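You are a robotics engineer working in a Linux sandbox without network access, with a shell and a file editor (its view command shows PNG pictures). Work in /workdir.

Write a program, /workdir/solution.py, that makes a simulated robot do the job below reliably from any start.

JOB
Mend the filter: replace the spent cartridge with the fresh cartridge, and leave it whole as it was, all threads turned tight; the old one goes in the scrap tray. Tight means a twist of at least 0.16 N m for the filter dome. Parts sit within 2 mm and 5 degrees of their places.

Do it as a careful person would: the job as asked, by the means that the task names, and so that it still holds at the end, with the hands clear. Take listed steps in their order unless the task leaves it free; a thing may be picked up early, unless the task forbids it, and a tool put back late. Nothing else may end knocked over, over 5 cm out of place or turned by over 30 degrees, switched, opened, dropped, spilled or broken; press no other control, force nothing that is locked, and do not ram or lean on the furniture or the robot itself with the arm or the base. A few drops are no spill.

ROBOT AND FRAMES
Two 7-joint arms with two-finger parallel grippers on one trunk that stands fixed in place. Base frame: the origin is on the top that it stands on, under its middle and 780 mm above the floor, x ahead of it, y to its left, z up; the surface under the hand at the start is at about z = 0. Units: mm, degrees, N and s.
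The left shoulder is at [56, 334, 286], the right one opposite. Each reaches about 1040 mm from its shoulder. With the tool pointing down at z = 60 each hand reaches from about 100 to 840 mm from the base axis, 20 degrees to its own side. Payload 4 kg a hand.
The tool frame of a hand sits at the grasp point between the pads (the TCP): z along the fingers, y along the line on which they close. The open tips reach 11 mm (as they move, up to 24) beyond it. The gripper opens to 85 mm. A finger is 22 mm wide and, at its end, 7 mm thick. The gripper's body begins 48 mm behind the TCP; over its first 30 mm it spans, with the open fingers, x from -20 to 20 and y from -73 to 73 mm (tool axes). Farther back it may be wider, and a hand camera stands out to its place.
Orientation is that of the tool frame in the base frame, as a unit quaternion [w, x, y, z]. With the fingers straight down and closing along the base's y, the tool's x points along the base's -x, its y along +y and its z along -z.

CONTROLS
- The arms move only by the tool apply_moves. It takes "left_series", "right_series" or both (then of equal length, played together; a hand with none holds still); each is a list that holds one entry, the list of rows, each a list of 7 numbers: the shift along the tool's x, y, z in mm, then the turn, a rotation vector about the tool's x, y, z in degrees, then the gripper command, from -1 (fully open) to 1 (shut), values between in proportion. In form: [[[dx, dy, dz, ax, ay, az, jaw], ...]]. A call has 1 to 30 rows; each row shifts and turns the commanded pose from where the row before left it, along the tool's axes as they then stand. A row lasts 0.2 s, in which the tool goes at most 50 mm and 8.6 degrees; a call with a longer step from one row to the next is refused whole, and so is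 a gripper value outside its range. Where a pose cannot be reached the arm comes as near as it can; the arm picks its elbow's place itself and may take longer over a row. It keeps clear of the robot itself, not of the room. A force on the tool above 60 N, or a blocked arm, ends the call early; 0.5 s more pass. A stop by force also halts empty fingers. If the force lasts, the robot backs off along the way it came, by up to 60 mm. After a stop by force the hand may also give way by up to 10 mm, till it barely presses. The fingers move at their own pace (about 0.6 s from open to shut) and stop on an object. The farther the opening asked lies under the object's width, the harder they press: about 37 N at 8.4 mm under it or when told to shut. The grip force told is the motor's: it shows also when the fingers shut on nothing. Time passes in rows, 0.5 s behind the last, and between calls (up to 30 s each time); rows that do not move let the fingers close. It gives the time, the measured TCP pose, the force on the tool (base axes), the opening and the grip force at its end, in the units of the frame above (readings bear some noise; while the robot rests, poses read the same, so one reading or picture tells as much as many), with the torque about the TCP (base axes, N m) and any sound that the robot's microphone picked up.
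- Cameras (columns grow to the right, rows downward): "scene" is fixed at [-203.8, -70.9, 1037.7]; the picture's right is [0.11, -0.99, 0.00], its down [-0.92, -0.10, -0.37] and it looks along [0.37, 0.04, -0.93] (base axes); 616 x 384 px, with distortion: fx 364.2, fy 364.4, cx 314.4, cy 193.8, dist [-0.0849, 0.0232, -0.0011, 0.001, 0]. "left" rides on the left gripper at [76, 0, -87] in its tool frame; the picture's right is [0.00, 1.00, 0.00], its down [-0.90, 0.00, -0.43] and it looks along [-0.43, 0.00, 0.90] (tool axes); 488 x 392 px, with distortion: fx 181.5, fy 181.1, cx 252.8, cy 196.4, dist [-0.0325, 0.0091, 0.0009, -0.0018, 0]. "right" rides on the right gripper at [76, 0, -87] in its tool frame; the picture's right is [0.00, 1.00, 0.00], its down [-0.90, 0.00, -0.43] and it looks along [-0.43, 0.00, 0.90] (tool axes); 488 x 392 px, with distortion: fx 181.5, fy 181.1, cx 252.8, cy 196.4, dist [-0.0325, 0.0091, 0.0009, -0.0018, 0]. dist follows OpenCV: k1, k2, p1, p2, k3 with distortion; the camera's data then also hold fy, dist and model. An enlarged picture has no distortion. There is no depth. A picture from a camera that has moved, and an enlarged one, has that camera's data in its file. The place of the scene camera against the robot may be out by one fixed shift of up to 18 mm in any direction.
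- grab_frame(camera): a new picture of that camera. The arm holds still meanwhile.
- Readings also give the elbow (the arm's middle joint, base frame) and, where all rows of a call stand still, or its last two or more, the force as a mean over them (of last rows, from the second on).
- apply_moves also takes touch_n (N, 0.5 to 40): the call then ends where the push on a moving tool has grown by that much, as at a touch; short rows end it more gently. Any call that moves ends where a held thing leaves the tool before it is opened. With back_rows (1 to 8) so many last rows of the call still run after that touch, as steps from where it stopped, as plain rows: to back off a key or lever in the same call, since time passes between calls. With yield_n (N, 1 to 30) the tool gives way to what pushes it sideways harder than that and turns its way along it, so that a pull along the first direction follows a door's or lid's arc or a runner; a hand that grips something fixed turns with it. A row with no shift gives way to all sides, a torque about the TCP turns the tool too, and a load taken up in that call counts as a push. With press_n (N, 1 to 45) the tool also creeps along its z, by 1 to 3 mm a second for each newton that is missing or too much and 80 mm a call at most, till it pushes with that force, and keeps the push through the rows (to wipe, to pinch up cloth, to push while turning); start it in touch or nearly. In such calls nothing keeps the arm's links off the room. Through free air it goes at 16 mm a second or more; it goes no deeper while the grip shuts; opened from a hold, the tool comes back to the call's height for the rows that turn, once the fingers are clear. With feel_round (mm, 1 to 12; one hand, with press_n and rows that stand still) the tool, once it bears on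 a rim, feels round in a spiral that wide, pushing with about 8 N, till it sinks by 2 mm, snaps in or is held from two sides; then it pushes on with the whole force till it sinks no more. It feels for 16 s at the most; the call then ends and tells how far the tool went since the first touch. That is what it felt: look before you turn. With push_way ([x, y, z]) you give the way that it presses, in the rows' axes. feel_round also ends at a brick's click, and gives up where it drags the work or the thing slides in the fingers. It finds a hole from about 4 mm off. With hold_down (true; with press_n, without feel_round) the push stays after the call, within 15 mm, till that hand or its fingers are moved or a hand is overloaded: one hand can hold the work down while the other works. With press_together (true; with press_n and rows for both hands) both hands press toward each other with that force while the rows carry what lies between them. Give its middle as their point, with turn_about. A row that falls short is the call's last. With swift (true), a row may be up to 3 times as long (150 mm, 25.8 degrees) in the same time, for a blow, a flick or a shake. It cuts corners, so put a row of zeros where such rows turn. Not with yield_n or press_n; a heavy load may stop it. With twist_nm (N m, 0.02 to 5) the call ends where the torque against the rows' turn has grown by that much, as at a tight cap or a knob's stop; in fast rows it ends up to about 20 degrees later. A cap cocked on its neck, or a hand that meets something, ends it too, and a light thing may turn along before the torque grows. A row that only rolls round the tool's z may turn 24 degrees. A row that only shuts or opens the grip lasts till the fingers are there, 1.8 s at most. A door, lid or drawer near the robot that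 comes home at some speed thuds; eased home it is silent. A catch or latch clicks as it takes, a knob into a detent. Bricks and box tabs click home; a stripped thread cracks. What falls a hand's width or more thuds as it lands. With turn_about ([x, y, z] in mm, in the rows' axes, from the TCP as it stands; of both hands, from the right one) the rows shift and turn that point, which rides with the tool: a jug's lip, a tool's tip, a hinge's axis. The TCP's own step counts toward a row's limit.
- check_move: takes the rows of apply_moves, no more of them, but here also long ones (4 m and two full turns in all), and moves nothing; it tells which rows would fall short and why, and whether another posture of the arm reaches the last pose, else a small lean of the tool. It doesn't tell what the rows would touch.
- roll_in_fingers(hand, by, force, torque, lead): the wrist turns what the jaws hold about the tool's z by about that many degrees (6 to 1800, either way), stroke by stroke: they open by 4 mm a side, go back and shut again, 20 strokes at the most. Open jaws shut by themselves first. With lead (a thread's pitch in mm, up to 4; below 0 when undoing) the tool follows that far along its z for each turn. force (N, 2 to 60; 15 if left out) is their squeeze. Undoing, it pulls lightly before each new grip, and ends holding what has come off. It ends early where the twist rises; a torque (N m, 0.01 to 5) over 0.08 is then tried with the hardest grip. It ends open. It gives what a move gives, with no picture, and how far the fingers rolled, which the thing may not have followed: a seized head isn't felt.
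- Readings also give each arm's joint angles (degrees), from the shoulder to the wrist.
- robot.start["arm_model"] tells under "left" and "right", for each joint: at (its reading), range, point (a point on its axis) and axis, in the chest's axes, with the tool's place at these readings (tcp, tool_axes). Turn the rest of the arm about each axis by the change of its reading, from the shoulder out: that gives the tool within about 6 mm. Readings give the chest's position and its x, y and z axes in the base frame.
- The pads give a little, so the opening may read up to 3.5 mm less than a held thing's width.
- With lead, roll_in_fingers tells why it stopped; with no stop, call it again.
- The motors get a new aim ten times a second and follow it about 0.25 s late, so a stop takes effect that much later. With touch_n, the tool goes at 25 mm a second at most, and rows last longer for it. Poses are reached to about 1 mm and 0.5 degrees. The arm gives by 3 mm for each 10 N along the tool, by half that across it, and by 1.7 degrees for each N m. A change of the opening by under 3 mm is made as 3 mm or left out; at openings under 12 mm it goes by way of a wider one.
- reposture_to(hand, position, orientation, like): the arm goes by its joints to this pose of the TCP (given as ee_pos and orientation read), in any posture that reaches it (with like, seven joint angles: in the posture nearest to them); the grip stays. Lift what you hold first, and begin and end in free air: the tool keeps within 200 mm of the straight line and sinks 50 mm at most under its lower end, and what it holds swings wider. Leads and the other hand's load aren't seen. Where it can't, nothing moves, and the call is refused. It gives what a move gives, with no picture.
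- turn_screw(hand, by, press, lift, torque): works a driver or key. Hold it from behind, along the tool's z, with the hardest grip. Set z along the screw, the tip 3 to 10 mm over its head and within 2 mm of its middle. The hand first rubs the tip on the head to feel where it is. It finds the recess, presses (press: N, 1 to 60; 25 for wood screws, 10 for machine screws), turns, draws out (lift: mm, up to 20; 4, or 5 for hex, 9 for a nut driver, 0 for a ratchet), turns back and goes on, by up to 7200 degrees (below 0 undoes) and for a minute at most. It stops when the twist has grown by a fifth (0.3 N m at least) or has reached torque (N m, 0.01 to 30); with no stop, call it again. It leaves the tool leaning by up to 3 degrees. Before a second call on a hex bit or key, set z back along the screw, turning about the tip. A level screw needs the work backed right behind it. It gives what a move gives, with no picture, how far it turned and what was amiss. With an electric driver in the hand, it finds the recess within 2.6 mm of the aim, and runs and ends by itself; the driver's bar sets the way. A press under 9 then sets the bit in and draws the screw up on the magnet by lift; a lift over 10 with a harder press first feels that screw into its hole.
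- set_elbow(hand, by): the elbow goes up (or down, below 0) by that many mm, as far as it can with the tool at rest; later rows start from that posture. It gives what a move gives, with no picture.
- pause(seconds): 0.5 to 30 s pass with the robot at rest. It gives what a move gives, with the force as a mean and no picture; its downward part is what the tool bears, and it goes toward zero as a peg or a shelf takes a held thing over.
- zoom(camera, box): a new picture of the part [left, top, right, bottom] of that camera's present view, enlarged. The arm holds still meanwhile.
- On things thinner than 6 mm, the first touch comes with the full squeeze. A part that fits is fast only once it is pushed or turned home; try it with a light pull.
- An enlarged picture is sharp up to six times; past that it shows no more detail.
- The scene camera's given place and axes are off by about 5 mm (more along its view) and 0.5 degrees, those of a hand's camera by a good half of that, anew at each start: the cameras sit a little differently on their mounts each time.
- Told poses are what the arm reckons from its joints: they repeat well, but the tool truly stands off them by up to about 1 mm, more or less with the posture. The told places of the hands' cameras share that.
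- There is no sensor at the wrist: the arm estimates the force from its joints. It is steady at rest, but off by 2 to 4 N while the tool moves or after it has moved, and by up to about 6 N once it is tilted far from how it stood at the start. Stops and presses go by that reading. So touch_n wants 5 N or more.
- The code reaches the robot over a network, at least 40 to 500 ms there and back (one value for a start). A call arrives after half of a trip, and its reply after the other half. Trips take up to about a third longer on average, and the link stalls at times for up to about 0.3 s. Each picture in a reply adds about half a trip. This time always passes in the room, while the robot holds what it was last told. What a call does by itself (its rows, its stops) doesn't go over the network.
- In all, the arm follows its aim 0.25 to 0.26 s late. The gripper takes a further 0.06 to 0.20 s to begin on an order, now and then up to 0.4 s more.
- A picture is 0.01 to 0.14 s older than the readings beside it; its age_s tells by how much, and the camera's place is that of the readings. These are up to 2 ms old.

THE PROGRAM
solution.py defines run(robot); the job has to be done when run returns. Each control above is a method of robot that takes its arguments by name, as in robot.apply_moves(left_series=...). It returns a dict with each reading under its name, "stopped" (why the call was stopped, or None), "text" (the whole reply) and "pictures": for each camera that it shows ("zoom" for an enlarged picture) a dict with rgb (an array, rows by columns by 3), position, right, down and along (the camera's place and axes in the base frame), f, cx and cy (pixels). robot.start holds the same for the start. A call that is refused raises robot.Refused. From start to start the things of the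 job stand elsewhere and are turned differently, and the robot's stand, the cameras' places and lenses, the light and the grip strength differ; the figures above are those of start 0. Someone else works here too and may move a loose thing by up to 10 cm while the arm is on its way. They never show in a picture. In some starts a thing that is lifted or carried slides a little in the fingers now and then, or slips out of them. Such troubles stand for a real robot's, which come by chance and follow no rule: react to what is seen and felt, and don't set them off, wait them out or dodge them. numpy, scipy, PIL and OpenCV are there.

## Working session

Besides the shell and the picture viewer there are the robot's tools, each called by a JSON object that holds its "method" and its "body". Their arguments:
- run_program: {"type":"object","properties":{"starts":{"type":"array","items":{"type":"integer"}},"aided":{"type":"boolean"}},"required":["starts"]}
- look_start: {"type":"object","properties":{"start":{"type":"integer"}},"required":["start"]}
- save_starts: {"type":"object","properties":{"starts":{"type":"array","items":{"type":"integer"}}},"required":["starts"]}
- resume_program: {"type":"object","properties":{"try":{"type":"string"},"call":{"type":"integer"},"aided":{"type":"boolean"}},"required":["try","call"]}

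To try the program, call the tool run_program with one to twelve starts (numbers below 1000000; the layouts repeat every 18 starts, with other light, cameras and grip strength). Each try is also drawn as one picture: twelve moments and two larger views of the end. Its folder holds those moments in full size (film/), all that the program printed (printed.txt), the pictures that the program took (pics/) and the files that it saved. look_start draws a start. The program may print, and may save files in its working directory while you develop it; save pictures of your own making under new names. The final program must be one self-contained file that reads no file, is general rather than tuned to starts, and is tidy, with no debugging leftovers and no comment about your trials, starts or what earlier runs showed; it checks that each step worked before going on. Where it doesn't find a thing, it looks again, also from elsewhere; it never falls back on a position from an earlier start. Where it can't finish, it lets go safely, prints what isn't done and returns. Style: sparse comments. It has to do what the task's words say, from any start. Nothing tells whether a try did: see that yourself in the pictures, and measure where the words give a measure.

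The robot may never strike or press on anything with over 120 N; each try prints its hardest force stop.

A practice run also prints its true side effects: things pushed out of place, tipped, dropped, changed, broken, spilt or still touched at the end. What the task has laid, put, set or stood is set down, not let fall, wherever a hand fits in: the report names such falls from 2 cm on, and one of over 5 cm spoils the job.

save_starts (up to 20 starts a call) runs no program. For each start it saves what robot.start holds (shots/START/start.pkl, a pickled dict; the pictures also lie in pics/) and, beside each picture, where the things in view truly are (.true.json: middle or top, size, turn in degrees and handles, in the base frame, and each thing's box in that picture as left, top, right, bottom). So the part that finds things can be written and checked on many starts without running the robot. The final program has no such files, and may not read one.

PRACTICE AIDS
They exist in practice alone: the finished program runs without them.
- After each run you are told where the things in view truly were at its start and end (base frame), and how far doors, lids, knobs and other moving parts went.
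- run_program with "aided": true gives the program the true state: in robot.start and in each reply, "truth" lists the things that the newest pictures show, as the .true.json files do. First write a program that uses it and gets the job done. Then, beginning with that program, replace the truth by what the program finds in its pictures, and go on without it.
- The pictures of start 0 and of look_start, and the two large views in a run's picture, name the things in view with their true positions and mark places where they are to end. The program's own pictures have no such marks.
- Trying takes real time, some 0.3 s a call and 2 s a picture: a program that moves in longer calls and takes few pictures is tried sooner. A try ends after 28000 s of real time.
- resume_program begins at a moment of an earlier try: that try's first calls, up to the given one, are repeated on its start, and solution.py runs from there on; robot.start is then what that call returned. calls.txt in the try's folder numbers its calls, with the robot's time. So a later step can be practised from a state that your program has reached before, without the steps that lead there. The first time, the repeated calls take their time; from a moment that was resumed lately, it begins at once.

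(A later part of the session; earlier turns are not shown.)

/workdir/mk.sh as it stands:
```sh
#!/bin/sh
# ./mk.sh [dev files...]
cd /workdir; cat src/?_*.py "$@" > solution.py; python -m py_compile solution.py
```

```bash
cd /workdir && sed -n 960,1480p solution.py
```

```text
        """Go to the goal if there is a way there, and from there through the onward poses."""
        arm = self.arm
        for route in islice(self.routes(arm, arm.aim, goal, arm.load), 8):
            if arm.reaches(route + list(onward)):
                for pose in route:
                    if np.abs(pose - arm.aim).max() > 1:
                        arm.go(pose, 20 if arm.load else 35)
                return True
        return False

    def travel(self, goal):
        if not self.try_travel(goal):
            raise Trouble(f'the {self.arm.side} hand has no free way')

    def use(self, arm):
        """Bring one arm in over the work, with the other parked out of its way."""
        if arm is not self.arm:
            if self.arm:
                self.travel(plumb(LOOKOUTS[0], *LOOKOUTS[0][2:]))
            other = self.arms[arm is self.arms[0]]
            other.swing((450, 470 * other.sign, 380), (-20, 14, 0, 74, 0, 92, 20))
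            self.arm = None
            arm.swing((150, 0, 380), (70, 5, 0, 88, 0, 87, -74))
            self.arm = arm
        if not arm.calibrated and self.base.known and self.stroke(arm):
            self.calibrate()

    def each_arm(self):
        return sorted(self.arms, key=lambda arm: arm is not self.arm)

    # looking

    def overview(self):
        view = self.arm.look()
        self.counter.add(view, self.arm.finger_row(view))
        return view

    def overviews(self):
        """Views of the counter, from one place after another."""
        for arm in self.each_arm():
            self.use(arm)
            for x, y, z, heading in LOOKOUTS:
                if self.try_travel(plumb((x, y), z, heading)):
                    yield self.overview()

    def calibrate(self):
        """Find how the camera sits on the hand, from views all round the base."""
        arm, base, views = self.arm, self.base, []
        low, high = self.stroke(arm)
        for z, heading in ((290, low), (185, low), (185, (low + high) / 2), (185, high), (290, high)):
            self.travel(plumb(base.centre, z, heading))
            views.append(arm.look(base.at(base.PLATE), 85))
        if not base.fit(views, base.centre, 15, arm.told_mount):
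            raise Trouble('the filter base is not where it was seen')
        arm.mount, arm.calibrated = views[0].mount, True
        self.restack()

    def find_base(self):
        base = self.base
        for view in self.overviews():
            tried = []
            for _, centre, _ in base.guesses(view, view.tcp * [1, 1, 0], 300, 2.5):
                if len(tried) < 3 and all(apart(centre, other) > 30 for other in tried):
                    tried.append(centre)
                    if base.fit([self.arm.look(centre + UP * base.PLATE, 85)], centre, 8):
                        self.restack()
                        self.tray.find(view, base)
                        return
        raise Trouble('the filter base is not to be seen')

    def check_base(self):
        """Measure the base anew, and tell how far it has moved and turned."""
        base = self.base
        centre, yaw = base.centre, base.yaw
        if not base.fit([self.arm.look(base.at(base.PLATE), 80)], centre, 6):
            raise Trouble('the filter base is not where it was seen')
        self.restack()
        return apart(base.centre, centre), base.yaw - yaw

    def restack(self):
        for part, z in zip(self.stack, self.base.SEATS):
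            part.place(self.base.at(self.base.SEAL if part is self.dome and self.threaded else z))

    def find_tray(self):
        if not any(self.tray.find(view, self.base) for view in self.overviews()):
            raise Trouble('the scrap tray is not to be seen')

    def floors(self, point):
        """The heights at which something may rest near a point."""
        if self.tray.holds(point, 0):
            return (self.tray.FLOOR,)
        return (0., self.base.PLATE, self.base.NECK)[:2 + (apart(point, self.base.centre) < 45)]

    def sight(self, part, foot, axis, seated=False, any_way=False):
        """A close look for the part near a place: the margin, and the foot and axis that fit best."""
        middle = foot + axis * part.height / 2
        view = self.arm.look(middle, .45 * part.height + 22)
        above = self.base.NECK + 1 if seated and part is not self.dome else -np.inf
        angles = [angle for angle in (0, *part.tilts) if angle < 180] if any_way else [part.rest_tilt(axis)]
        bearings = bearing(axis) + (np.arange(0, 360, 10.) if any_way else np.arange(-16, 17, 4.))
        fits = [(0., foot, axis)]
        for floor, angle in product((foot[2],) if seated else self.floors(middle), angles):
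            for _, guess, way in part.guesses(view, middle, 9, 1.2, leaning(angle, bearings), lambda _: (floor,))[:1]:
                score, found, way = part.refine(view, guess, way, (10, .5, .3), above)
                way, = leaning(part.rest_tilt(way), [bearing(way)])
                fits.append((score - .1 * (floor == self.base.NECK), np.r_[found[:2], floor + part.lift(way)], way))
        score, foot, axis = max(fits, key=lambda fit: fit[0])
        if part.bore and not seated and (part.tumbled or tilt(axis) > 45):
            foot, axis = part.right_way(view, foot, axis)
        return part.margin(score, axis), foot, axis

    def sits(self, part, seat):
        """Whether the part is seen standing on a seat of the filter."""
        margin, foot, _ = self.sight(part, seat, UP, seated=True)
        if margin > 0 and apart(foot, seat) < 3.5:
            part.place(foot)
            return True
        return False

    def search(self, part):
        """Find a part that is standing or lying somewhere on the counter."""
        lying = [axis for angle in part.tilts if angle < 180 for axis in leaning(angle, np.arange(0, 360, 15.))]
        best = -np.inf, None, None
        for k, view in enumerate(self.overviews()):
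            for ways in ([UP], lying):
                guesses = part.guesses(view, np.r_[view.tcp[:2], part.radius], 320, 2.5, ways, self.floors)
                for foot, axis in islice(self.distinct(part, view, guesses), 3):
                    margin, foot, axis = self.sight(part, foot, axis, any_way=True)
                    middle = foot + axis * part.height / 2
                    margin -= .1 * sum(apart(middle, place) < 12 for place in part.missed_at)
                    if margin > 0:  # at first it is likelier to stand, and later to be where the counter was bare
                        margin -= .1 * (tilt(axis) > 45 if part.foot is None else self.counter.room(middle) == 0)
                        best = max(best, (margin, foot, axis), key=lambda fit: fit[0])
                if best[0] > .14:
                    return part.place(*best[1:])
            if best[0] > .12 - .03 * k:
                return part.place(*best[1:])
        raise Trouble(f'the {part.name} is not to be seen')

    def distinct(self, part, view, guesses):
        """The guesses worth a closer look: not a bulky thing, the robot, another part or an earlier guess."""
        taken = []
        guesses = [g for g in guesses if self.counter.room(g[1], 'bulky') > -10 or self.tray.holds(g[1], 0)]
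        for score, foot, axis in guesses:
            if score < max(.45 * part.match[0], .7 * guesses[0][0] - .2):
                return
            middle = foot + axis * part.height / 2
            behind = view.eye + (middle - view.eye) * view.eye[2] / (view.eye[2] - middle[2])
            hidden = any(p.known and p.hides(behind[None], view.eye, p.foot, p.axis, 2)[0] for p in self.parts)
            if not hidden and not behind_trunk(middle, view.eye) and all(apart(behind, other) > 12 for other in taken):
                taken.append(behind)
                yield foot, axis

    def look_in_hand(self, least=0):
        """Correct the load's place in the fingers, where it has slid by more than least."""
        arm, load, part = self.arm, self.arm.load, self.arm.load.part
        foot, axis = load.at(arm.pose)
        view = arm.look(foot + axis * part.height / 2, .3 * part.height + 24)
        above = self.base.NECK + 1 if part is not self.dome and apart(foot, self.base.centre) < 10 else -np.inf
        foot, axis = load.at(arm.pose)
        fits = [part.refine(view, foot + slide * UP, axis, (1.5, 4, 2), above) for slide in (0, 6, -6, -12, -18, -24)]
        score, found, way = max(fits, key=lambda fit: fit[0])
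        shift = found + way * part.hold - foot - axis * part.hold
        if score > .6 * part.match[0] and np.linalg.norm(shift) > least:
            across = shift * [1, 1, 0]
            way = way if way @ axis < np.cos(np.radians(3)) else axis
            held = foot + axis * part.hold + shift - across * (np.linalg.norm(across) < 2)
            load.fix(held - way * part.hold, way, arm.pose)

    def over_filter(self):
        """Put a hand that can turn the dome above the filter, and give the headings of its stroke."""
        for arm in self.each_arm():
            if stroke := self.stroke(arm):
                self.use(arm)
                self.travel(plumb(self.base.centre, 195, np.clip(arm.aim[5], stroke[0] + 40, stroke[1] - 40)))
                self.check_base()
                return stroke
        raise Trouble('neither hand has room to turn the dome')

    def take_stock(self):
        """See what the filter holds after a mishap, from the top down, since each part hides those below it."""
        self.over_filter()
        self.arm.grip(85)
        while not self.threaded:
            for part in ((self.spent, self.fresh), (self.screen,), (self.dome,), ())[len(self.stack)]:
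                if not part.known and self.sits(part, self.base.at(self.base.SEATS[len(self.stack)])):
                    return self.stack.append(part)
            if not self.stack or self.sits(self.stack[-1], self.stack[-1].foot):
                return
            self.stack.pop().known = False

    # carrying

    def plan(self, part, goal):
        """Choose an arm and a grasp. What can't go straight to its goal is first brought to a better place."""
        angle = part.rest_tilt(part.axis)
        goals = [goal] * (goal == TRAY or goal == SEAT and angle < 40)
        goals += [ASIDE] + [CLEAR] * (angle > 0 and len(part.laid_at) < 6)
        for doubtful, goal in product((False, True), goals):
            offers = []
            for arm in self.arms:
                if plans := [plan for plan in self.plans(arm, part, goal) if (plan[0] > DOUBT) == doubtful]:
                    offers.append((plans[0][0] + 8 * (arm is not self.arm), arm, plans))
            for _, arm, plans in cheapest(offers):
                self.use(arm)
                for _, grasp, load, rest in plans[:15]:
                    lifted = self.raised(grasp, load)
                    there = next(self.routes(arm, arm.aim, self.hover(grasp, part), None), None)
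                    on = next(self.routes(arm, lifted, self.raised(rest, load), load), None)
                    if there and on and arm.reaches(there + [grasp, lifted] + on + [rest]):
                        return goal, grasp, load
        part.known = part in self.stack
        raise Trouble(f'neither hand could take the {part.name} where it was')

    def approach(self, part, goal):
        """Bring the open hand over the part, as it is seen from there."""
        for _ in range(3):
            chosen, grasp, load = self.plan(part, goal)
            self.arm.opening = min(load.width + SLACK, 85)
            self.travel(self.hover(grasp, part))
            if part in self.stack:
                self.check_base()
            foot, axis = load.at(grasp)
            margin, found, way = self.sight(part, foot, axis, part in self.stack)
            if margin < 0:
                break
            part.place(found, way)
            if np.linalg.norm(found - foot) < 8:
                grasp[5] += wrap(bearing(way) - bearing(axis)) if part.rest_tilt(way) % 180 else 0
                return chosen, shifted(grasp, found - load.at(grasp)[0]), load
        if part not in self.stack:
            part.lose()
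        raise Trouble(f'the {part.name} is not where it was seen')

    def take(self, part, goal):
        goal, grasp, load = self.approach(part, goal)
        arm, seated = self.arm, part in self.stack
        arm.settle(self.hover(grasp, part))
        met = arm.feel(grasp, 10, 5)
        if not met:
            arm.settle(grasp)
        if met or not part.width - 5 < arm.grip(0) < load.width + 5:
            part.known = seated
            part.fumbled.append(grasp)
            raise Trouble(f'the fingers missed the {part.name}')
        if seated:
            self.stack.pop()
            self.check_base()
        arm.load, part.known = load, False
        arm.go(shifted(arm.aim, 7 * UP), 3)
        if part is self.dome and seated and self.check_base()[0] > 2:
            arm.go(grasp, 3)
            arm.load, self.threaded = None, True
            self.stack.append(part)
            raise Trouble('the dome still holds on to the base')
        return goal

    def lower(self, site, heading, goal):
        """Set the load down by touch; at a seat, feel round for the way in."""
        arm, load = self.arm, self.arm.load
        nudges = [0 * UP] * 2
        if goal == SEAT:
            nudges += [r * level(heading + a + 20 * r) for r in (1.5, 3) for a in (0., 180., 60., 240., 120., 300.)]
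        for nudge in nudges:
            rest = load.resting(site + nudge, heading)
            arm.settle(np.r_[rest[:2], max(arm.aim[2], rest[2] + 22), rest[3:]])
            if arm.aim[2] > rest[2] + 35 and not arm.feel(shifted(rest, 22 * UP), 8, 5):
                arm.settle(arm.aim)
            met = arm.feel(shifted(rest, -10 * UP), 6, 2.5)
            self.look_in_hand()
            height = load.bottom(arm.pose) - site[2]
            # being stopped at the same height in two places means that the load hangs lower than it seems
            if met and (height < 3 + load.part.height / 30 or goal != SEAT and abs(height - load.stuck_at) < 1.5):
                return
            arm.go(shifted(arm.aim, 6 * UP), 6)
        load.stuck_at = height
        if goal in (ASIDE, CLEAR):
            self.blocked.append(site)
        raise Trouble(f'the {load.part.name} did not go down to its place')

    def let_go(self):
        arm, load = self.arm, self.arm.load
        arm.load = None
        arm.grip(min(max(arm.opening, arm['finger_gap'] + SLACK * (arm.opening == 0)), 85))
        if load:
            load.part.place(*load.at(arm.pose))
        with suppress(OutOfReach):
            arm.go(self.hover(arm.aim, load.part) if load else backed(arm.aim, 145), 12)
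            if not load:
                arm.go(plumb(arm.aim, max(arm.aim[2], 195), arm.aim[5]), 12)

    def put(self, goal):
        arm, load, part = self.arm, self.arm.load, self.arm.load.part
        for _ in range(3):
            arm.go(self.raised(arm.aim, load), 10)
            self.look_in_hand(5)
            if self.raised(arm.aim, load)[2] < arm.aim[2] + 4:
                break
        if goal in (ASIDE, CLEAR):
            self.overview()
        for _, site, rest in self.placings(arm, load, goal)[:20]:
            if self.try_travel(self.raised(rest, load), rest, backed(rest, rest[2] + 90)):
                break
        else:
            raise Trouble(f'there is no place for the {part.name}')
        if goal == SEAT:
            self.check_base()
            site = self.base.at(site[2])
        if goal == TRAY:
            view = arm.look(site, 70)
            around = site + 32 * level(rest[5] + np.arange(-70, 71, 10.))
            if view.read(red(view), view.project(around)).mean() < .4:
                self.tray.known = False
                raise Trouble('the scrap tray is not where it was seen')
        self.look_in_hand()
        self.lower(site, rest[5], goal)
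        self.let_go()
        part.laid_at += [site] * (goal == CLEAR)
        if goal == SEAT:
            self.check_base()
            if self.sits(part, self.base.at(site[2])):
                return self.stack.append(part)
        else:
            margin, foot, axis = self.sight(part, part.foot, part.axis)
            if margin > 0:
                return part.place(foot, axis)
        part.known = False
        raise Trouble(f'the {part.name} is not standing where it was put')

    # the thread

    def feel_top(self):
        """The height at which the shut fingers touch the top of the dome."""
        arm = self.arm
        above = plumb(self.base.centre, 178, arm.aim[5])
        arm.grip(0)
        arm.go(above)
        for _ in range(3):
            met = arm.feel(shifted(above, -24 * UP), 7, 2)
            z = arm.pose[2]
            if not met or z < above[2] - 8:
                break
        arm.go(shifted(above, 17 * UP))
        if not met:
            raise Trouble('the dome is not felt on the base')
        return z

    def grip_dome(self, foot, heading):
        """Take a new grip on the dome, whose foot is at the given height."""
        arm, dome = self.arm, self.dome
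        pose = plumb(self.pivot, foot + dome.hold + dome.reach, heading)
        if arm.aim[2] > pose[2] + 30:
            arm.grip(dome.width + SLACK)
            self.travel(np.r_[pose[:2], 195, pose[3:]])
            if arm.feel(pose, 10, 5):
                raise Trouble('the fingers missed the dome')
        else:
            arm.play([plumb(self.pivot, self.grip_height, arm.aim[5])])
            arm.grip(dome.width + 11)
            arm.go(pose)
        arm.settle(pose)
        self.grip_height = pose[2]
        if abs(arm.grip(0) - dome.width) > 5:
            raise Trouble('the fingers missed the dome')

    def twist(self, by, push, **options):
        """Turn the dome while pressing it down by push (mm), so that the loose base stays put.

        Gives how far the hand turned, how far the base did, and whether the twist ended the turn.
        """
        arm, start, lead = self.arm, self.arm.aim[5], self.base.PITCH / 360
        slack = -np.sign(by) if options else 0
        arm.play([plumb(self.pivot, self.grip_height - push, start + slack)] * 2)
        goal = plumb(self.pivot, self.grip_height - push + by * lead, start + by)
        stopped = arm.play(arm.line(goal, 5, 4 if push > 2 else 8), **options)
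        if stopped and not options:
            raise Trouble(stopped)
        self.grip_height += (arm.aim[5] - start) * lead
        return arm.aim[5] - start, self.check_base()[1], stopped

    def realign(self):
        """If the base has turned or shifted, take the weight off it and bring it back by the tight dome."""
        arm, base, (centre, yaw) = self.arm, self.base, self.home
        for _ in range(3):
            if abs(yaw - base.yaw) < 3.5 and apart(centre, base.centre) < 2:
                return
            arm.go(plumb(self.pivot, self.grip_height + 2.5, arm.aim[5]))
            self.pivot, base.centre = self.pivot + centre - base.centre, centre
            arm.go(plumb(self.pivot, self.grip_height + 2.5, arm.aim[5]), 5)
            self.twist(yaw - base.yaw, -2.5)

    def unscrew(self):
        low, high = self.over_filter()
        arm, base = self.arm, self.base
        self.home, self.pivot, self.tight = self.home or (base.centre, base.yaw), base.centre, False
        self.closed_top = self.closed_top or self.feel_top()
        rise, turned, push = base.SEATS[2] - base.SEAL, 0., 4.
        self.grip_dome(base.SEAL, low)
        while turned < 360 * rise / base.PITCH + 175:
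            if arm.aim[5] > high - 5:
                self.grip_dome(base.SEAL + min(turned * base.PITCH / 360, rise), low)
            went, followed, _ = self.twist(min(10 + 2 * turned, 90, high - arm.aim[5]), push)
            if followed > 3:
                self.realign()
                push += 3
                if push > 10:
                    raise Trouble('the dome will not come loose')
            else:
                turned += went
                push = 1.5 if turned > 90 else push
        self.threaded = False
        self.restack()
        self.let_go()

    def screw_on(self):
        """The dome is tight when the base, pressed onto the counter, begins to turn with it."""
        low, high = self.over_filter()
        arm, base = self.arm, self.base
        self.home, self.pivot, self.threaded = self.home or (base.centre, base.yaw), base.centre, True
        turned, probes = 0., 0
        self.grip_dome(base.SEATS[2], high)
        while turned < 1440:
            if arm.aim[5] < low + 5:
                self.grip_dome(max(base.SEATS[2] - turned * base.PITCH / 360, base.SEAL), high)
            if probes:
                went, followed, _ = self.twist(-3.5, 4.5)
                probes -= 1
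                if followed < -1.1:
                    break
            else:
                went, followed, stopped = self.twist(max(-30, low - arm.aim[5]), 4, twist_nm=.2)
                probes = 6 if stopped or followed < -1.1 else 0
            turned -= min(went, -1)
        self.realign()
        self.let_go()
        self.tight = turned < 1440 and self.feel_top() < self.closed_top + 2.5
        if not self.tight:
            self.unscrew()
            self.put(self.take(self.dome, ASIDE))
            raise Trouble('the dome did not run down its thread')

    # the order of work

    def step(self):
        """Do what comes next. True once all is done and seen to be so."""
        order = [self.fresh, self.screen, self.dome]
        lost = [part for part in self.parts if not part.known]
        if not self.base.known:
            self.find_base()
            self.take_stock()
        elif not self.tray.known:
            self.find_tray()
        elif lost:
            self.search(lost[0])
        elif self.stack != order[:len(self.stack)]:
            top = self.stack[-1]
            if self.threaded:
                self.unscrew()
            self.put(self.take(top, TRAY if top is self.spent else ASIDE))
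        elif not self.in_tray(self.spent):
            self.put(self.take(self.spent, TRAY))
        elif self.stack != order:
            self.put(self.take(order[len(self.stack)], SEAT))
        elif not self.tight:
            self.screw_on()
        elif not self.checked:
            self.find_tray()
            margin, foot, axis = self.sight(self.spent, self.spent.foot, self.spent.axis)
            self.spent.foot, self.spent.axis, self.spent.known, self.checked = foot, axis, margin > -.1, True
        else:
            return True
        return False

    def recover(self):
        if self.arm and self.arm.load:
            self.put(ASIDE)
        elif self.arm:
            self.let_go()
        if self.base.known:
            self.take_stock()

    def give_up(self):
        try:
            if self.arm and self.arm.load:
                self.arm.feel(shifted(self.arm.aim, -UP * (self.arm.load.bottom(self.arm.aim) + 10)), 6, 2.5)
            if self.arm:
                self.let_go()
        except Exception as trouble:
            print(f'While letting go: {trouble}')
        left = [(self.in_tray(self.spent), 'the spent cartridge is not in the tray'),
                (self.fresh in self.stack, 'the fresh cartridge is not in the filter'),
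                (self.stack[:2] == [self.fresh, self.screen], 'the brass screen is not on the fresh cartridge'),
                (self.tight, 'the dome is not screwed back on')]
        print('Not done:', '; '.join(text for done, text in left if not done) or 'the last check')


def run(robot):
    job, troubles, pending = Job(robot), [], False
    for _ in range(60):
        try:
            if pending:
                job.recover()
                pending = False
            if job.step():
                print('Done: the fresh cartridge is in, the dome is tight, and the spent cartridge is in the tray.')
                return
        except Exception as trouble:  # a fit that breaks down is a setback like any other
            print(f'Setback: {trouble}')
            troubles, pending = troubles + [str(trouble)], True
            if len(troubles) > 15 or troubles.count(str(trouble)) > 4:
                break
    job.give_up()
```

```bash
cd /workdir && cat > dev/scen.py <<'E'

SCEN={2:[('dome',2,.6,20)],4:[('dome',1,0,0)],5:[('dome',2,0,-20)],16:[('dome',1,.7,10)],7:[('dome',1,.4,25)],9:[('dome',2,.7,-20)],11:[('dome',1,0,25)],12:[('dome',2,.8,15)]}
E
./mk.sh dev/hooks.py dev/scen.py dev/drop.py && echo ok
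```

```text
ok
```

{"method": "run_program", "body": {"starts": [2,4,5,16,7,9,11,12], "aided": true}}

```text
start 2: the program ran to its end; ended at 1509 s after 990 calls; force stops 0; side effects: none; picture: runs/037_start2/film.png
truly, at the start (base frame, mm): fresh cartridge middle [0.0, -254.0, 31.0], turned -170.0 degrees; filter dome middle [117.0, -5.0, 79.0], turned -90.0 degrees; filter scrap top [87.0, 200.0, 4.0], turned -90.0 degrees; cleaner plug middle [648.0, -350.0, 150.0], turned -90.0 degrees; filter leaflet middle [357.0, -245.0, 115.0], turned -90.0 degrees; cleaner cord middle [616.0, -377.0, 36.0]; cleaner lid middle [498.0, -500.0, 124.0], turned to -0.0 degrees (shut 0.0, open 95.0); measuring jug middle [560.0, 220.0, 73.0], turned 78.0 degrees; funnel middle [555.0, 10.0, 63.0], turned -65.0 degrees; ultrasonic cleaner middle [490.0, -500.0, 61.0], turned -90.0 degrees; rinsing bowl middle [320.0, 220.0, 40.0], turned -90.0 degrees; kitchen scale middle [335.0, 15.0, 9.0], turned -86.0 degrees; cleaner power button middle [402.0, -525.0, 59.0], slid to -0.0 (shut 0.0, open 2.0); kitchen scale tare button middle [253.0, -46.0, 19.0], slid to -0.0 (shut 0.0, open 2.0); tarry glass downstem middle [238.0, -404.0, 8.0], turned -97.0 degrees; wide tarry glass bowl middle [300.0, -490.0, 27.0], turned -90.0 degrees
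truly, at the end (base frame, mm): filter dome middle [117.0, -6.0, 79.0], turned 43.0 degrees; spent cartridge middle [82.0, 177.0, 35.0], turned -43.0 degrees; filter scrap top [87.0, 200.0, 4.0], turned -90.0 degrees; cleaner lid middle [498.0, -500.0, 124.0], turned to -0.0 degrees (shut 0.0, open 95.0); filter base middle [118.0, 5.0, 19.0], turned -94.0 degrees; kitchen scale tare button middle [253.0, -46.0, 19.0], slid to -0.0 (shut 0.0, open 2.0); cleaner plug middle [648.0, -350.0, 150.0], turned -90.0 degrees; bottle cap middle [470.0, -700.0, 143.0], turned -90.0 degrees; cartridge stand middle [97.0, -175.0, 9.0], turned -90.0 degrees; ultrasonic cleaner middle [490.0, -500.0, 61.0], turned -90.0 degrees; kitchen scale middle [335.0, 15.0, 9.0], turned -86.0 degrees; scrap tray middle [87.0, 200.0, 14.0], turned -90.0 degrees; wide tarry glass bowl middle [300.0, -490.0, 27.0], turned -90.0 degrees; monitor plug middle [648.0, -720.0, 150.0], turned -90.0 degrees; bottle of cleaning alcohol middle [470.0, -700.0, 74.0], turned -90.0 degrees; cleaner cord middle [616.0, -377.0, 36.0]
truly, parts that move: cleaner lid turns from 0 (shut) to 95 (open) degrees: -0 at the start, -0 to -0 on the way, -0 at the end; cleaner power button slides from 0 (shut) to 2 (open) mm: -0 at the start, -0 to -0 on the way, -0 at the end; kitchen scale tare button slides from 0 (shut) to 2 (open) mm: -0 at the start, -0 to -0 on the way, -0 at the end; top desk drawer unit drawer slides from 0 (shut) to 405 (open) mm: 0 at the start, 0 to 0 on the way, 0 at the end; glass cleaner bottle trigger turns from 0 (shut) to 20 (open) degrees: -0 at the start, -0 to -0 on the way, -0 at the end
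647 Setback: the dome slipped out of the fingers (on purpose)
867 Setback: the dome is not standing where it was put
1508 Done: the fresh cartridge is in, the dome is tight, and the spent cartridge is in the tray.

start 4: the program ran to its end; ended at 934 s after 821 calls; force stops 0; side effects: none; picture: runs/037_start4/film.png
truly, at the start (base frame, mm): fresh cartridge middle [167.0, -206.0, 31.0], turned 134.0 degrees; filter dome middle [117.0, -5.0, 79.0], turned -90.0 degrees; filter scrap top [87.0, 200.0, 4.0], turned -90.0 degrees; cleaner plug middle [648.0, -350.0, 150.0], turned -90.0 degrees; filter leaflet middle [357.0, -245.0, 115.0], turned -90.0 degrees; measuring jug middle [560.0, 220.0, 73.0], turned 78.0 degrees; rinsing bowl middle [320.0, 220.0, 40.0], turned -90.0 degrees; cleaner cord middle [616.0, -377.0, 36.0]; cleaner lid middle [498.0, -500.0, 124.0], turned to -0.0 degrees (shut 0.0, open 95.0); ultrasonic cleaner middle [490.0, -500.0, 61.0], turned -90.0 degrees; funnel middle [555.0, 10.0, 63.0], turned -65.0 degrees; kitchen scale middle [335.0, 15.0, 9.0], turned -86.0 degrees; cleaner power button middle [402.0, -525.0, 59.0], slid to -0.0 (shut 0.0, open 2.0); kitchen scale tare button middle [253.0, -46.0, 19.0], slid to -0.0 (shut 0.0, open 2.0); tarry glass downstem middle [238.0, -404.0, 8.0], turned -97.0 degrees; wide tarry glass bowl middle [300.0, -490.0, 27.0], turned -90.0 degrees
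truly, at the end (base frame, mm): filter dome middle [116.0, -5.0, 79.0], turned 51.0 degrees; spent cartridge middle [88.0, 183.0, 35.0], turned -65.0 degrees; filter scrap top [87.0, 200.0, 4.0], turned -90.0 degrees; cleaner lid middle [498.0, -500.0, 124.0], turned to -0.0 degrees (shut 0.0, open 95.0); filter base middle [116.0, 6.0, 19.0], turned -91.0 degrees; kitchen scale tare button middle [253.0, -46.0, 19.0], slid to -0.0 (shut 0.0, open 2.0); cleaner plug middle [648.0, -350.0, 150.0], turned -90.0 degrees; bottle cap middle [470.0, -700.0, 143.0], turned -90.0 degrees; cartridge stand middle [97.0, -175.0, 9.0], turned -90.0 degrees; ultrasonic cleaner middle [490.0, -500.0, 61.0], turned -90.0 degrees; kitchen scale middle [335.0, 15.0, 9.0], turned -86.0 degrees; scrap tray middle [87.0, 200.0, 14.0], turned -90.0 degrees; wide tarry glass bowl middle [300.0, -490.0, 27.0], turned -90.0 degrees; monitor plug middle [648.0, -720.0, 150.0], turned -90.0 degrees; bottle of cleaning alcohol middle [470.0, -700.0, 74.0], turned -90.0 degrees; cleaner cord middle [616.0, -377.0, 36.0]
truly, parts that move: cleaner lid turns from 0 (shut) to 95 (open) degrees: -0 at the start, -0 to -0 on the way, -0 at the end; cleaner power button slides from 0 (shut) to 2 (open) mm: -0 at the start, -0 to -0 on the way, -0 at the end; kitchen scale tare button slides from 0 (shut) to 2 (open) mm: -0 at the start, -0 to -0 on the way, -0 at the end; glass cleaner bottle trigger turns from 0 (shut) to 20 (open) degrees: -0 at the start, -0 to -0 on the way, -0 at the end
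240 Setback: the dome slipped out of the fingers (on purpose)
934 Done: the fresh cartridge is in, the dome is tight, and the spent cartridge is in the tray.

start 5: the program ran to its end; ended at 5644 s after 2214 calls; force stops 0; side effects: none; picture: runs/037_start5/film.png
truly, at the start (base frame, mm): fresh cartridge middle [176.0, -174.0, 31.0], turned -57.0 degrees; filter dome middle [117.0, -5.0, 79.0], turned -90.0 degrees; filter scrap top [87.0, 200.0, 4.0], turned -90.0 degrees; cleaner plug middle [648.0, -350.0, 150.0], turned -90.0 degrees; filter leaflet middle [357.0, -245.0, 115.0], turned -90.0 degrees; cleaner lid middle [498.0, -500.0, 124.0], turned to -0.0 degrees (shut 0.0, open 95.0); cleaner cord middle [616.0, -377.0, 36.0]; measuring jug middle [560.0, 220.0, 73.0], turned 78.0 degrees; rinsing bowl middle [320.0, 220.0, 40.0], turned -90.0 degrees; funnel middle [555.0, 10.0, 63.0], turned -65.0 degrees; ultrasonic cleaner middle [490.0, -500.0, 61.0], turned -90.0 degrees; cleaner power button middle [402.0, -525.0, 59.0], slid to -0.0 (shut 0.0, open 2.0); kitchen scale middle [335.0, 15.0, 9.0], turned -86.0 degrees; kitchen scale tare button middle [253.0, -46.0, 19.0], slid to -0.0 (shut 0.0, open 2.0); tarry glass downstem middle [238.0, -404.0, 8.0], turned -97.0 degrees; wide tarry glass bowl middle [300.0, -490.0, 27.0], turned -90.0 degrees
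truly, at the end (base frame, mm): fresh cartridge middle [117.0, -5.0, 53.0], turned 0.0 degrees; brass screen middle [117.0, -4.0, 89.0], turned -70.0 degrees; filter dome middle [261.0, -138.0, 53.0], turned 154.0 degrees; spent cartridge middle [85.0, 181.0, 35.0], turned -36.0 degrees; filter scrap top [87.0, 200.0, 4.0], turned -90.0 degrees; rinsing bowl middle [320.0, 220.0, 40.0], turned -90.0 degrees; measuring jug middle [560.0, 220.0, 73.0], turned 78.0 degrees; kitchen scale middle [335.0, 15.0, 9.0], turned -86.0 degrees; scrap tray middle [87.0, 200.0, 14.0], turned -90.0 degrees; kitchen scale tare button middle [253.0, -46.0, 19.0], slid to -0.0 (shut 0.0, open 2.0); funnel middle [555.0, 10.0, 63.0], turned -65.0 degrees; filter base middle [117.0, 6.0, 19.0], turned -90.0 degrees
truly, parts that move: cleaner lid turns from 0 (shut) to 95 (open) degrees: -0 at the start, -0 to -0 on the way, -0 at the end; cleaner power button slides from 0 (shut) to 2 (open) mm: -0 at the start, -0 to -0 on the way, -0 at the end; kitchen scale tare button slides from 0 (shut) to 2 (open) mm: -0 at the start, -0 to -0 on the way, -0 at the end; glass cleaner bottle trigger turns from 0 (shut) to 20 (open) degrees: -0 at the start, -0 to -0 on the way, -0 at the end
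576 Setback: the brass screen is not where it was seen
707 Setback: the dome slipped out of the fingers (on purpose)
926 Setback: the dome is not where it was seen
1129 Setback: the dome is not where it was seen
1866 Setback: the dome is not to be seen
2124 Setback: the dome is not where it was seen
2864 Setback: the dome is not to be seen
3607 Setback: the dome is not to be seen
4222 Setback: the dome is not where it was seen
4887 Setback: the dome is not to be seen
5639 Setback: the dome is not to be seen
5644 Not done: the dome is not screwed back on

start 16: the program ran to its end; ended at 1169 s after 850 calls; force stops 0; side effects: none; picture: runs/037_start16/film.png
truly, at the start (base frame, mm): fresh cartridge middle [167.0, -115.0, 31.0], turned -43.0 degrees; filter dome middle [117.0, -5.0, 79.0], turned -90.0 degrees; filter scrap top [87.0, 200.0, 4.0], turned -90.0 degrees; measuring jug middle [560.0, 220.0, 73.0], turned 78.0 degrees; filter leaflet middle [357.0, -245.0, 115.0], turned -90.0 degrees; rinsing bowl middle [320.0, 220.0, 40.0], turned -90.0 degrees; funnel middle [555.0, 10.0, 63.0], turned -65.0 degrees; kitchen scale middle [335.0, 15.0, 9.0], turned -86.0 degrees; kitchen scale tare button middle [253.0, -46.0, 19.0], slid to -0.0 (shut 0.0, open 2.0); cleaner plug middle [648.0, -350.0, 150.0], turned -90.0 degrees; cleaner cord middle [616.0, -377.0, 36.0]; cleaner lid middle [498.0, -500.0, 124.0], turned to -0.0 degrees (shut 0.0, open 95.0); filter base middle [117.0, 6.0, 19.0], turned -90.0 degrees
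truly, at the end (base frame, mm): filter dome middle [118.0, -5.0, 79.0], turned -75.0 degrees; spent cartridge middle [96.0, 184.0, 35.0], turned -75.0 degrees; filter scrap top [87.0, 200.0, 4.0], turned -90.0 degrees; cleaner lid middle [498.0, -500.0, 124.0], turned to -0.0 degrees (shut 0.0, open 95.0); filter base middle [118.0, 6.0, 19.0], turned -92.0 degrees; kitchen scale tare button middle [253.0, -46.0, 19.0], slid to -0.0 (shut 0.0, open 2.0); cleaner plug middle [648.0, -350.0, 150.0], turned -90.0 degrees; bottle cap middle [470.0, -700.0, 143.0], turned -90.0 degrees; cartridge stand middle [97.0, -175.0, 9.0], turned -90.0 degrees; ultrasonic cleaner middle [490.0, -500.0, 61.0], turned -90.0 degrees; kitchen scale middle [335.0, 15.0, 9.0], turned -86.0 degrees; scrap tray middle [87.0, 200.0, 14.0], turned -90.0 degrees; wide tarry glass bowl middle [300.0, -490.0, 27.0], turned -90.0 degrees; monitor plug middle [648.0, -720.0, 150.0], turned -90.0 degrees; bottle of cleaning alcohol middle [470.0, -700.0, 74.0], turned -90.0 degrees; cleaner cord middle [616.0, -377.0, 36.0]
truly, parts that move: kitchen scale tare button slides from 0 (shut) to 2 (open) mm: -0 at the start, -0 to -0 on the way, -0 at the end; cleaner lid turns from 0 (shut) to 95 (open) degrees: -0 at the start, -0 to -0 on the way, -0 at the end; top desk drawer unit drawer slides from 0 (shut) to 405 (open) mm: 0 at the start, 0 to 0 on the way, 0 at the end; glass cleaner bottle trigger turns from 0 (shut) to 20 (open) degrees: -0 at the start, -0 to -0 on the way, -0 at the end
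279 Setback: the dome slipped out of the fingers (on purpose)
1169 Done: the fresh cartridge is in, the dome is tight, and the spent cartridge is in the tray.

start 7: the program ran to its end; ended at 1024 s after 851 calls; force stops 0; side effects: none; picture: runs/037_start7/film.png
truly, at the start (base frame, mm): fresh cartridge middle [168.0, -108.0, 31.0], turned 67.0 degrees; filter dome middle [117.0, -5.0, 79.0], turned -90.0 degrees; filter scrap top [87.0, 200.0, 4.0], turned -90.0 degrees; measuring jug middle [560.0, 220.0, 73.0], turned 78.0 degrees; rinsing bowl middle [320.0, 220.0, 40.0], turned -90.0 degrees; filter leaflet middle [357.0, -245.0, 115.0], turned -90.0 degrees; funnel middle [555.0, 10.0, 63.0], turned -65.0 degrees; kitchen scale middle [335.0, 15.0, 9.0], turned -86.0 degrees; cleaner plug middle [648.0, -350.0, 150.0], turned -90.0 degrees; kitchen scale tare button middle [253.0, -46.0, 19.0], slid to -0.0 (shut 0.0, open 2.0); cleaner lid middle [498.0, -500.0, 124.0], turned to -0.0 degrees (shut 0.0, open 95.0); cleaner cord middle [616.0, -377.0, 36.0]; scrap tray middle [87.0, 200.0, 14.0], turned -90.0 degrees; filter base middle [117.0, 6.0, 19.0], turned -90.0 degrees
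truly, at the end (base frame, mm): filter dome middle [117.0, -5.0, 79.0], turned -94.0 degrees; spent cartridge middle [80.0, 183.0, 35.0], turned -74.0 degrees; filter scrap top [86.0, 201.0, 4.0], turned -90.0 degrees; cleaner lid middle [498.0, -500.0, 124.0], turned to -0.0 degrees (shut 0.0, open 95.0); filter base middle [117.0, 6.0, 19.0], turned -93.0 degrees; kitchen scale tare button middle [253.0, -46.0, 19.0], slid to -0.0 (shut 0.0, open 2.0); cleaner plug middle [648.0, -350.0, 150.0], turned -90.0 degrees; bottle cap middle [470.0, -700.0, 143.0], turned -90.0 degrees; cartridge stand middle [97.0, -175.0, 9.0], turned -90.0 degrees; ultrasonic cleaner middle [490.0, -500.0, 61.0], turned -90.0 degrees; kitchen scale middle [335.0, 15.0, 9.0], turned -86.0 degrees; scrap tray middle [86.0, 201.0, 14.0], turned -90.0 degrees; wide tarry glass bowl middle [300.0, -490.0, 27.0], turned -90.0 degrees; monitor plug middle [648.0, -720.0, 150.0], turned -90.0 degrees; bottle of cleaning alcohol middle [470.0, -700.0, 74.0], turned -90.0 degrees; cleaner cord middle [616.0, -377.0, 36.0]
truly, parts that move: kitchen scale tare button slides from 0 (shut) to 2 (open) mm: -0 at the start, -0 to -0 on the way, -0 at the end; cleaner lid turns from 0 (shut) to 95 (open) degrees: -0 at the start, -0 to -0 on the way, -0 at the end
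251 Setback: the dome slipped out of the fingers (on purpose)
682 Setback: the dome slipped out of the fingers
1024 Done: the fresh cartridge is in, the dome is tight, and the spent cartridge is in the tray.

start 9: the program ran to its end; ended at 5683 s after 2226 calls; force stops 0; side effects: none; picture: runs/037_start9/film.png
truly, at the start (base frame, mm): fresh cartridge middle [28.0, -241.0, 31.0], turned -103.0 degrees; filter dome middle [117.0, -5.0, 79.0], turned -90.0 degrees; filter scrap top [87.0, 200.0, 4.0], turned -90.0 degrees; cleaner plug middle [648.0, -350.0, 150.0], turned -90.0 degrees; filter leaflet middle [357.0, -245.0, 115.0], turned -90.0 degrees; cleaner lid middle [498.0, -500.0, 124.0], turned to -0.0 degrees (shut 0.0, open 95.0); kitchen scale middle [335.0, 15.0, 9.0], turned -86.0 degrees; rinsing bowl middle [320.0, 220.0, 40.0], turned -90.0 degrees; measuring jug middle [560.0, 220.0, 73.0], turned 78.0 degrees; cleaner cord middle [616.0, -377.0, 36.0]; funnel middle [555.0, 10.0, 63.0], turned -65.0 degrees; kitchen scale tare button middle [253.0, -46.0, 19.0], slid to -0.0 (shut 0.0, open 2.0); ultrasonic cleaner middle [490.0, -500.0, 61.0], turned -90.0 degrees; cleaner power button middle [402.0, -525.0, 59.0], slid to -0.0 (shut 0.0, open 2.0); filter base middle [117.0, 6.0, 19.0], turned -90.0 degrees; wide tarry glass bowl middle [300.0, -490.0, 27.0], turned -90.0 degrees
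truly, at the end (base frame, mm): fresh cartridge middle [118.0, -6.0, 53.0], turned 170.0 degrees; brass screen middle [118.0, -5.0, 89.0], turned -99.0 degrees; filter dome middle [213.0, -46.0, 39.0], turned 91.0 degrees; spent cartridge middle [86.0, 179.0, 35.0], turned -64.0 degrees; filter scrap top [87.0, 200.0, 4.0], turned -90.0 degrees; cleaner lid middle [498.0, -500.0, 124.0], turned to -0.0 degrees (shut 0.0, open 95.0); rinsing bowl middle [320.0, 220.0, 40.0], turned -90.0 degrees; cleaner plug middle [648.0, -350.0, 150.0], turned -90.0 degrees; bottle cap middle [470.0, -700.0, 143.0], turned -90.0 degrees; ultrasonic cleaner middle [490.0, -500.0, 61.0], turned -90.0 degrees; measuring jug middle [560.0, 220.0, 73.0], turned 78.0 degrees; kitchen scale middle [335.0, 15.0, 9.0], turned -86.0 degrees; wide tarry glass bowl middle [300.0, -490.0, 27.0], turned -90.0 degrees; monitor plug middle [648.0, -720.0, 150.0], turned -90.0 degrees; scrap tray middle [87.0, 200.0, 14.0], turned -90.0 degrees; bottle of cleaning alcohol middle [470.0, -700.0, 74.0], turned -90.0 degrees
truly, parts that move: cleaner lid turns from 0 (shut) to 95 (open) degrees: -0 at the start, -0 to -0 on the way, -0 at the end; kitchen scale tare button slides from 0 (shut) to 2 (open) mm: -0 at the start, -0 to -0 on the way, -0 at the end; cleaner power button slides from 0 (shut) to 2 (open) mm: -0 at the start, -0 to -0 on the way, -0 at the end; glass cleaner bottle trigger turns from 0 (shut) to 20 (open) degrees: -0 at the start, -0 to -0 on the way, -0 at the end
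669 Setback: the dome slipped out of the fingers (on purpose)
1134 Setback: the dome is not where it was seen
1898 Setback: the dome is not to be seen
2630 Setback: the dome is not to be seen
3109 Setback: the dome is not where it was seen
3551 Setback: the dome is not where it was seen
4278 Setback: the dome is not to be seen
4933 Setback: the dome is not to be seen
5679 Setback: the dome is not to be seen
5683 Not done: the dome is not screwed back on

start 11: the program ran to its end; ended at 1608 s after 1052 calls; force stops 0; side effects: none; picture: runs/037_start11/film.png
truly, at the start (base frame, mm): fresh cartridge middle [23.0, -240.0, 31.0], turned -98.0 degrees; filter dome middle [117.0, -5.0, 79.0], turned -90.0 degrees; filter scrap top [87.0, 200.0, 4.0], turned -90.0 degrees; measuring jug middle [560.0, 220.0, 73.0], turned 78.0 degrees; filter leaflet middle [357.0, -245.0, 115.0], turned -90.0 degrees; rinsing bowl middle [320.0, 220.0, 40.0], turned -90.0 degrees; funnel middle [555.0, 10.0, 63.0], turned -65.0 degrees; kitchen scale middle [335.0, 15.0, 9.0], turned -86.0 degrees; cleaner plug middle [648.0, -350.0, 150.0], turned -90.0 degrees; kitchen scale tare button middle [253.0, -46.0, 19.0], slid to -0.0 (shut 0.0, open 2.0); cleaner lid middle [498.0, -500.0, 124.0], turned to -0.0 degrees (shut 0.0, open 95.0); cleaner cord middle [616.0, -377.0, 36.0]; tarry glass downstem middle [238.0, -404.0, 8.0], turned -97.0 degrees; ultrasonic cleaner middle [490.0, -500.0, 61.0], turned -90.0 degrees; filter base middle [117.0, 6.0, 19.0], turned -90.0 degrees; wide tarry glass bowl middle [300.0, -490.0, 27.0], turned -90.0 degrees
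truly, at the end (base frame, mm): fresh cartridge middle [23.0, -240.0, 31.0], turned -98.0 degrees; brass screen middle [143.0, 2.0, 89.0], turned -85.0 degrees; filter dome middle [68.0, -114.0, 26.0], turned -101.0 degrees; spent cartridge middle [127.0, -2.0, 57.0], turned -86.0 degrees; filter scrap top [87.0, 200.0, 4.0], turned -90.0 degrees; cartridge stand middle [97.0, -176.0, 9.0], turned -90.0 degrees; filter base middle [117.0, 6.0, 19.0], turned -90.0 degrees; kitchen scale tare button middle [253.0, -46.0, 19.0], slid to -0.0 (shut 0.0, open 2.0); filter leaflet middle [357.0, -245.0, 115.0], turned -90.0 degrees; kitchen scale middle [335.0, 15.0, 9.0], turned -86.0 degrees; tarry glass downstem middle [238.0, -404.0, 8.0], turned -97.0 degrees; scrap tray middle [87.0, 200.0, 14.0], turned -90.0 degrees; measuring jug middle [560.0, 220.0, 73.0], turned 78.0 degrees; rinsing bowl middle [320.0, 220.0, 40.0], turned -90.0 degrees
truly, parts that move: kitchen scale tare button slides from 0 (shut) to 2 (open) mm: -0 at the start, -0 to -0 on the way, -0 at the end; cleaner lid turns from 0 (shut) to 95 (open) degrees: -0 at the start, -0 to -0 on the way, -0 at the end; glass cleaner bottle trigger turns from 0 (shut) to 20 (open) degrees: -0 at the start, -0 to -0 on the way, -0 at the end
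268 Setback: the dome slipped out of the fingers (on purpose)
909 Setback: the spent cartridge is not where it was seen
1027 Setback: the spent cartridge is not where it was seen
1179 Setback: the spent cartridge is not where it was seen
1317 Setback: neither hand could take the spent cartridge where it was
1453 Setback: the spent cartridge is not where it was seen
1603 Setback: the spent cartridge is not where it was seen
1608 Not done: the spent cartridge is not in the tray; the fresh cartridge is not in the filter; the brass screen is not on t

start 12: the program ran to its end; ended at 856 s after 540 calls; force stops 0; side effects: spilled 45 ml or g; rinse bowl was pushed out of place; something was spilt; picture: runs/037_start12/film.png
truly, at the start (base frame, mm): fresh cartridge middle [177.0, -117.0, 31.0], turned 130.0 degrees; filter dome middle [117.0, -5.0, 79.0], turned -90.0 degrees; filter scrap top [87.0, 200.0, 4.0], turned -90.0 degrees; measuring jug middle [560.0, 220.0, 73.0], turned 78.0 degrees; filter leaflet middle [357.0, -245.0, 115.0], turned -90.0 degrees; funnel middle [555.0, 10.0, 63.0], turned -65.0 degrees; rinsing bowl middle [320.0, 220.0, 40.0], turned -90.0 degrees; kitchen scale middle [335.0, 15.0, 9.0], turned -86.0 degrees; cleaner plug middle [648.0, -350.0, 150.0], turned -90.0 degrees; kitchen scale tare button middle [253.0, -46.0, 19.0], slid to -0.0 (shut 0.0, open 2.0); cleaner cord middle [616.0, -377.0, 36.0]; cleaner lid middle [498.0, -500.0, 124.0], turned to -0.0 degrees (shut 0.0, open 95.0); filter base middle [117.0, 6.0, 19.0], turned -90.0 degrees; cartridge stand middle [97.0, -175.0, 9.0], turned -90.0 degrees; tarry glass downstem middle [238.0, -404.0, 8.0], turned -97.0 degrees; ultrasonic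 cleaner middle [490.0, -500.0, 61.0], turned -90.0 degrees
truly, at the end (base frame, mm): fresh cartridge middle [54.0, -31.0, 55.0], turned -176.0 degrees; brass screen middle [1.0, -75.0, 13.0], turned -2.0 degrees; filter dome middle [241.0, 70.0, 43.0], turned -9.0 degrees; spent cartridge middle [84.0, 184.0, 35.0], turned -61.0 degrees; rinsing bowl middle [128.0, 55.0, 55.0], turned 101.0 degrees; kitchen scale tare button middle [253.0, -46.0, 19.0], slid to -0.0 (shut 0.0, open 2.0); kitchen scale middle [335.0, 15.0, 9.0], turned -86.0 degrees; filter base middle [74.0, -14.0, 19.0], turned -113.0 degrees; scrap tray middle [87.0, 203.0, 14.0], turned -90.0 degrees; cartridge stand middle [97.0, -175.0, 9.0], turned -90.0 degrees; filter leaflet middle [357.0, -245.0, 115.0], turned -90.0 degrees; funnel middle [555.0, 10.0, 63.0], turned -65.0 degrees; measuring jug middle [560.0, 220.0, 73.0], turned 78.0 degrees
truly, parts that move: kitchen scale tare button slides from 0 (shut) to 2 (open) mm: -0 at the start, -0 to -0 on the way, -0 at the end; cleaner lid turns from 0 (shut) to 95 (open) degrees: -0 at the start, -0 to -0 on the way, -0 at the end
268 Setback: the dome slipped out of the fingers
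608 Setback: the dome slipped out of the fingers (on purpose)
846 Setback: the right arm is held back
847 Setback: the right arm is held back
848 Setback: the right arm is held back
849 Setback: the right arm is held back
850 Setback: the right arm is held back
856 While letting go: the right arm is held back
856 Not done: the dome is not screwed back on
```

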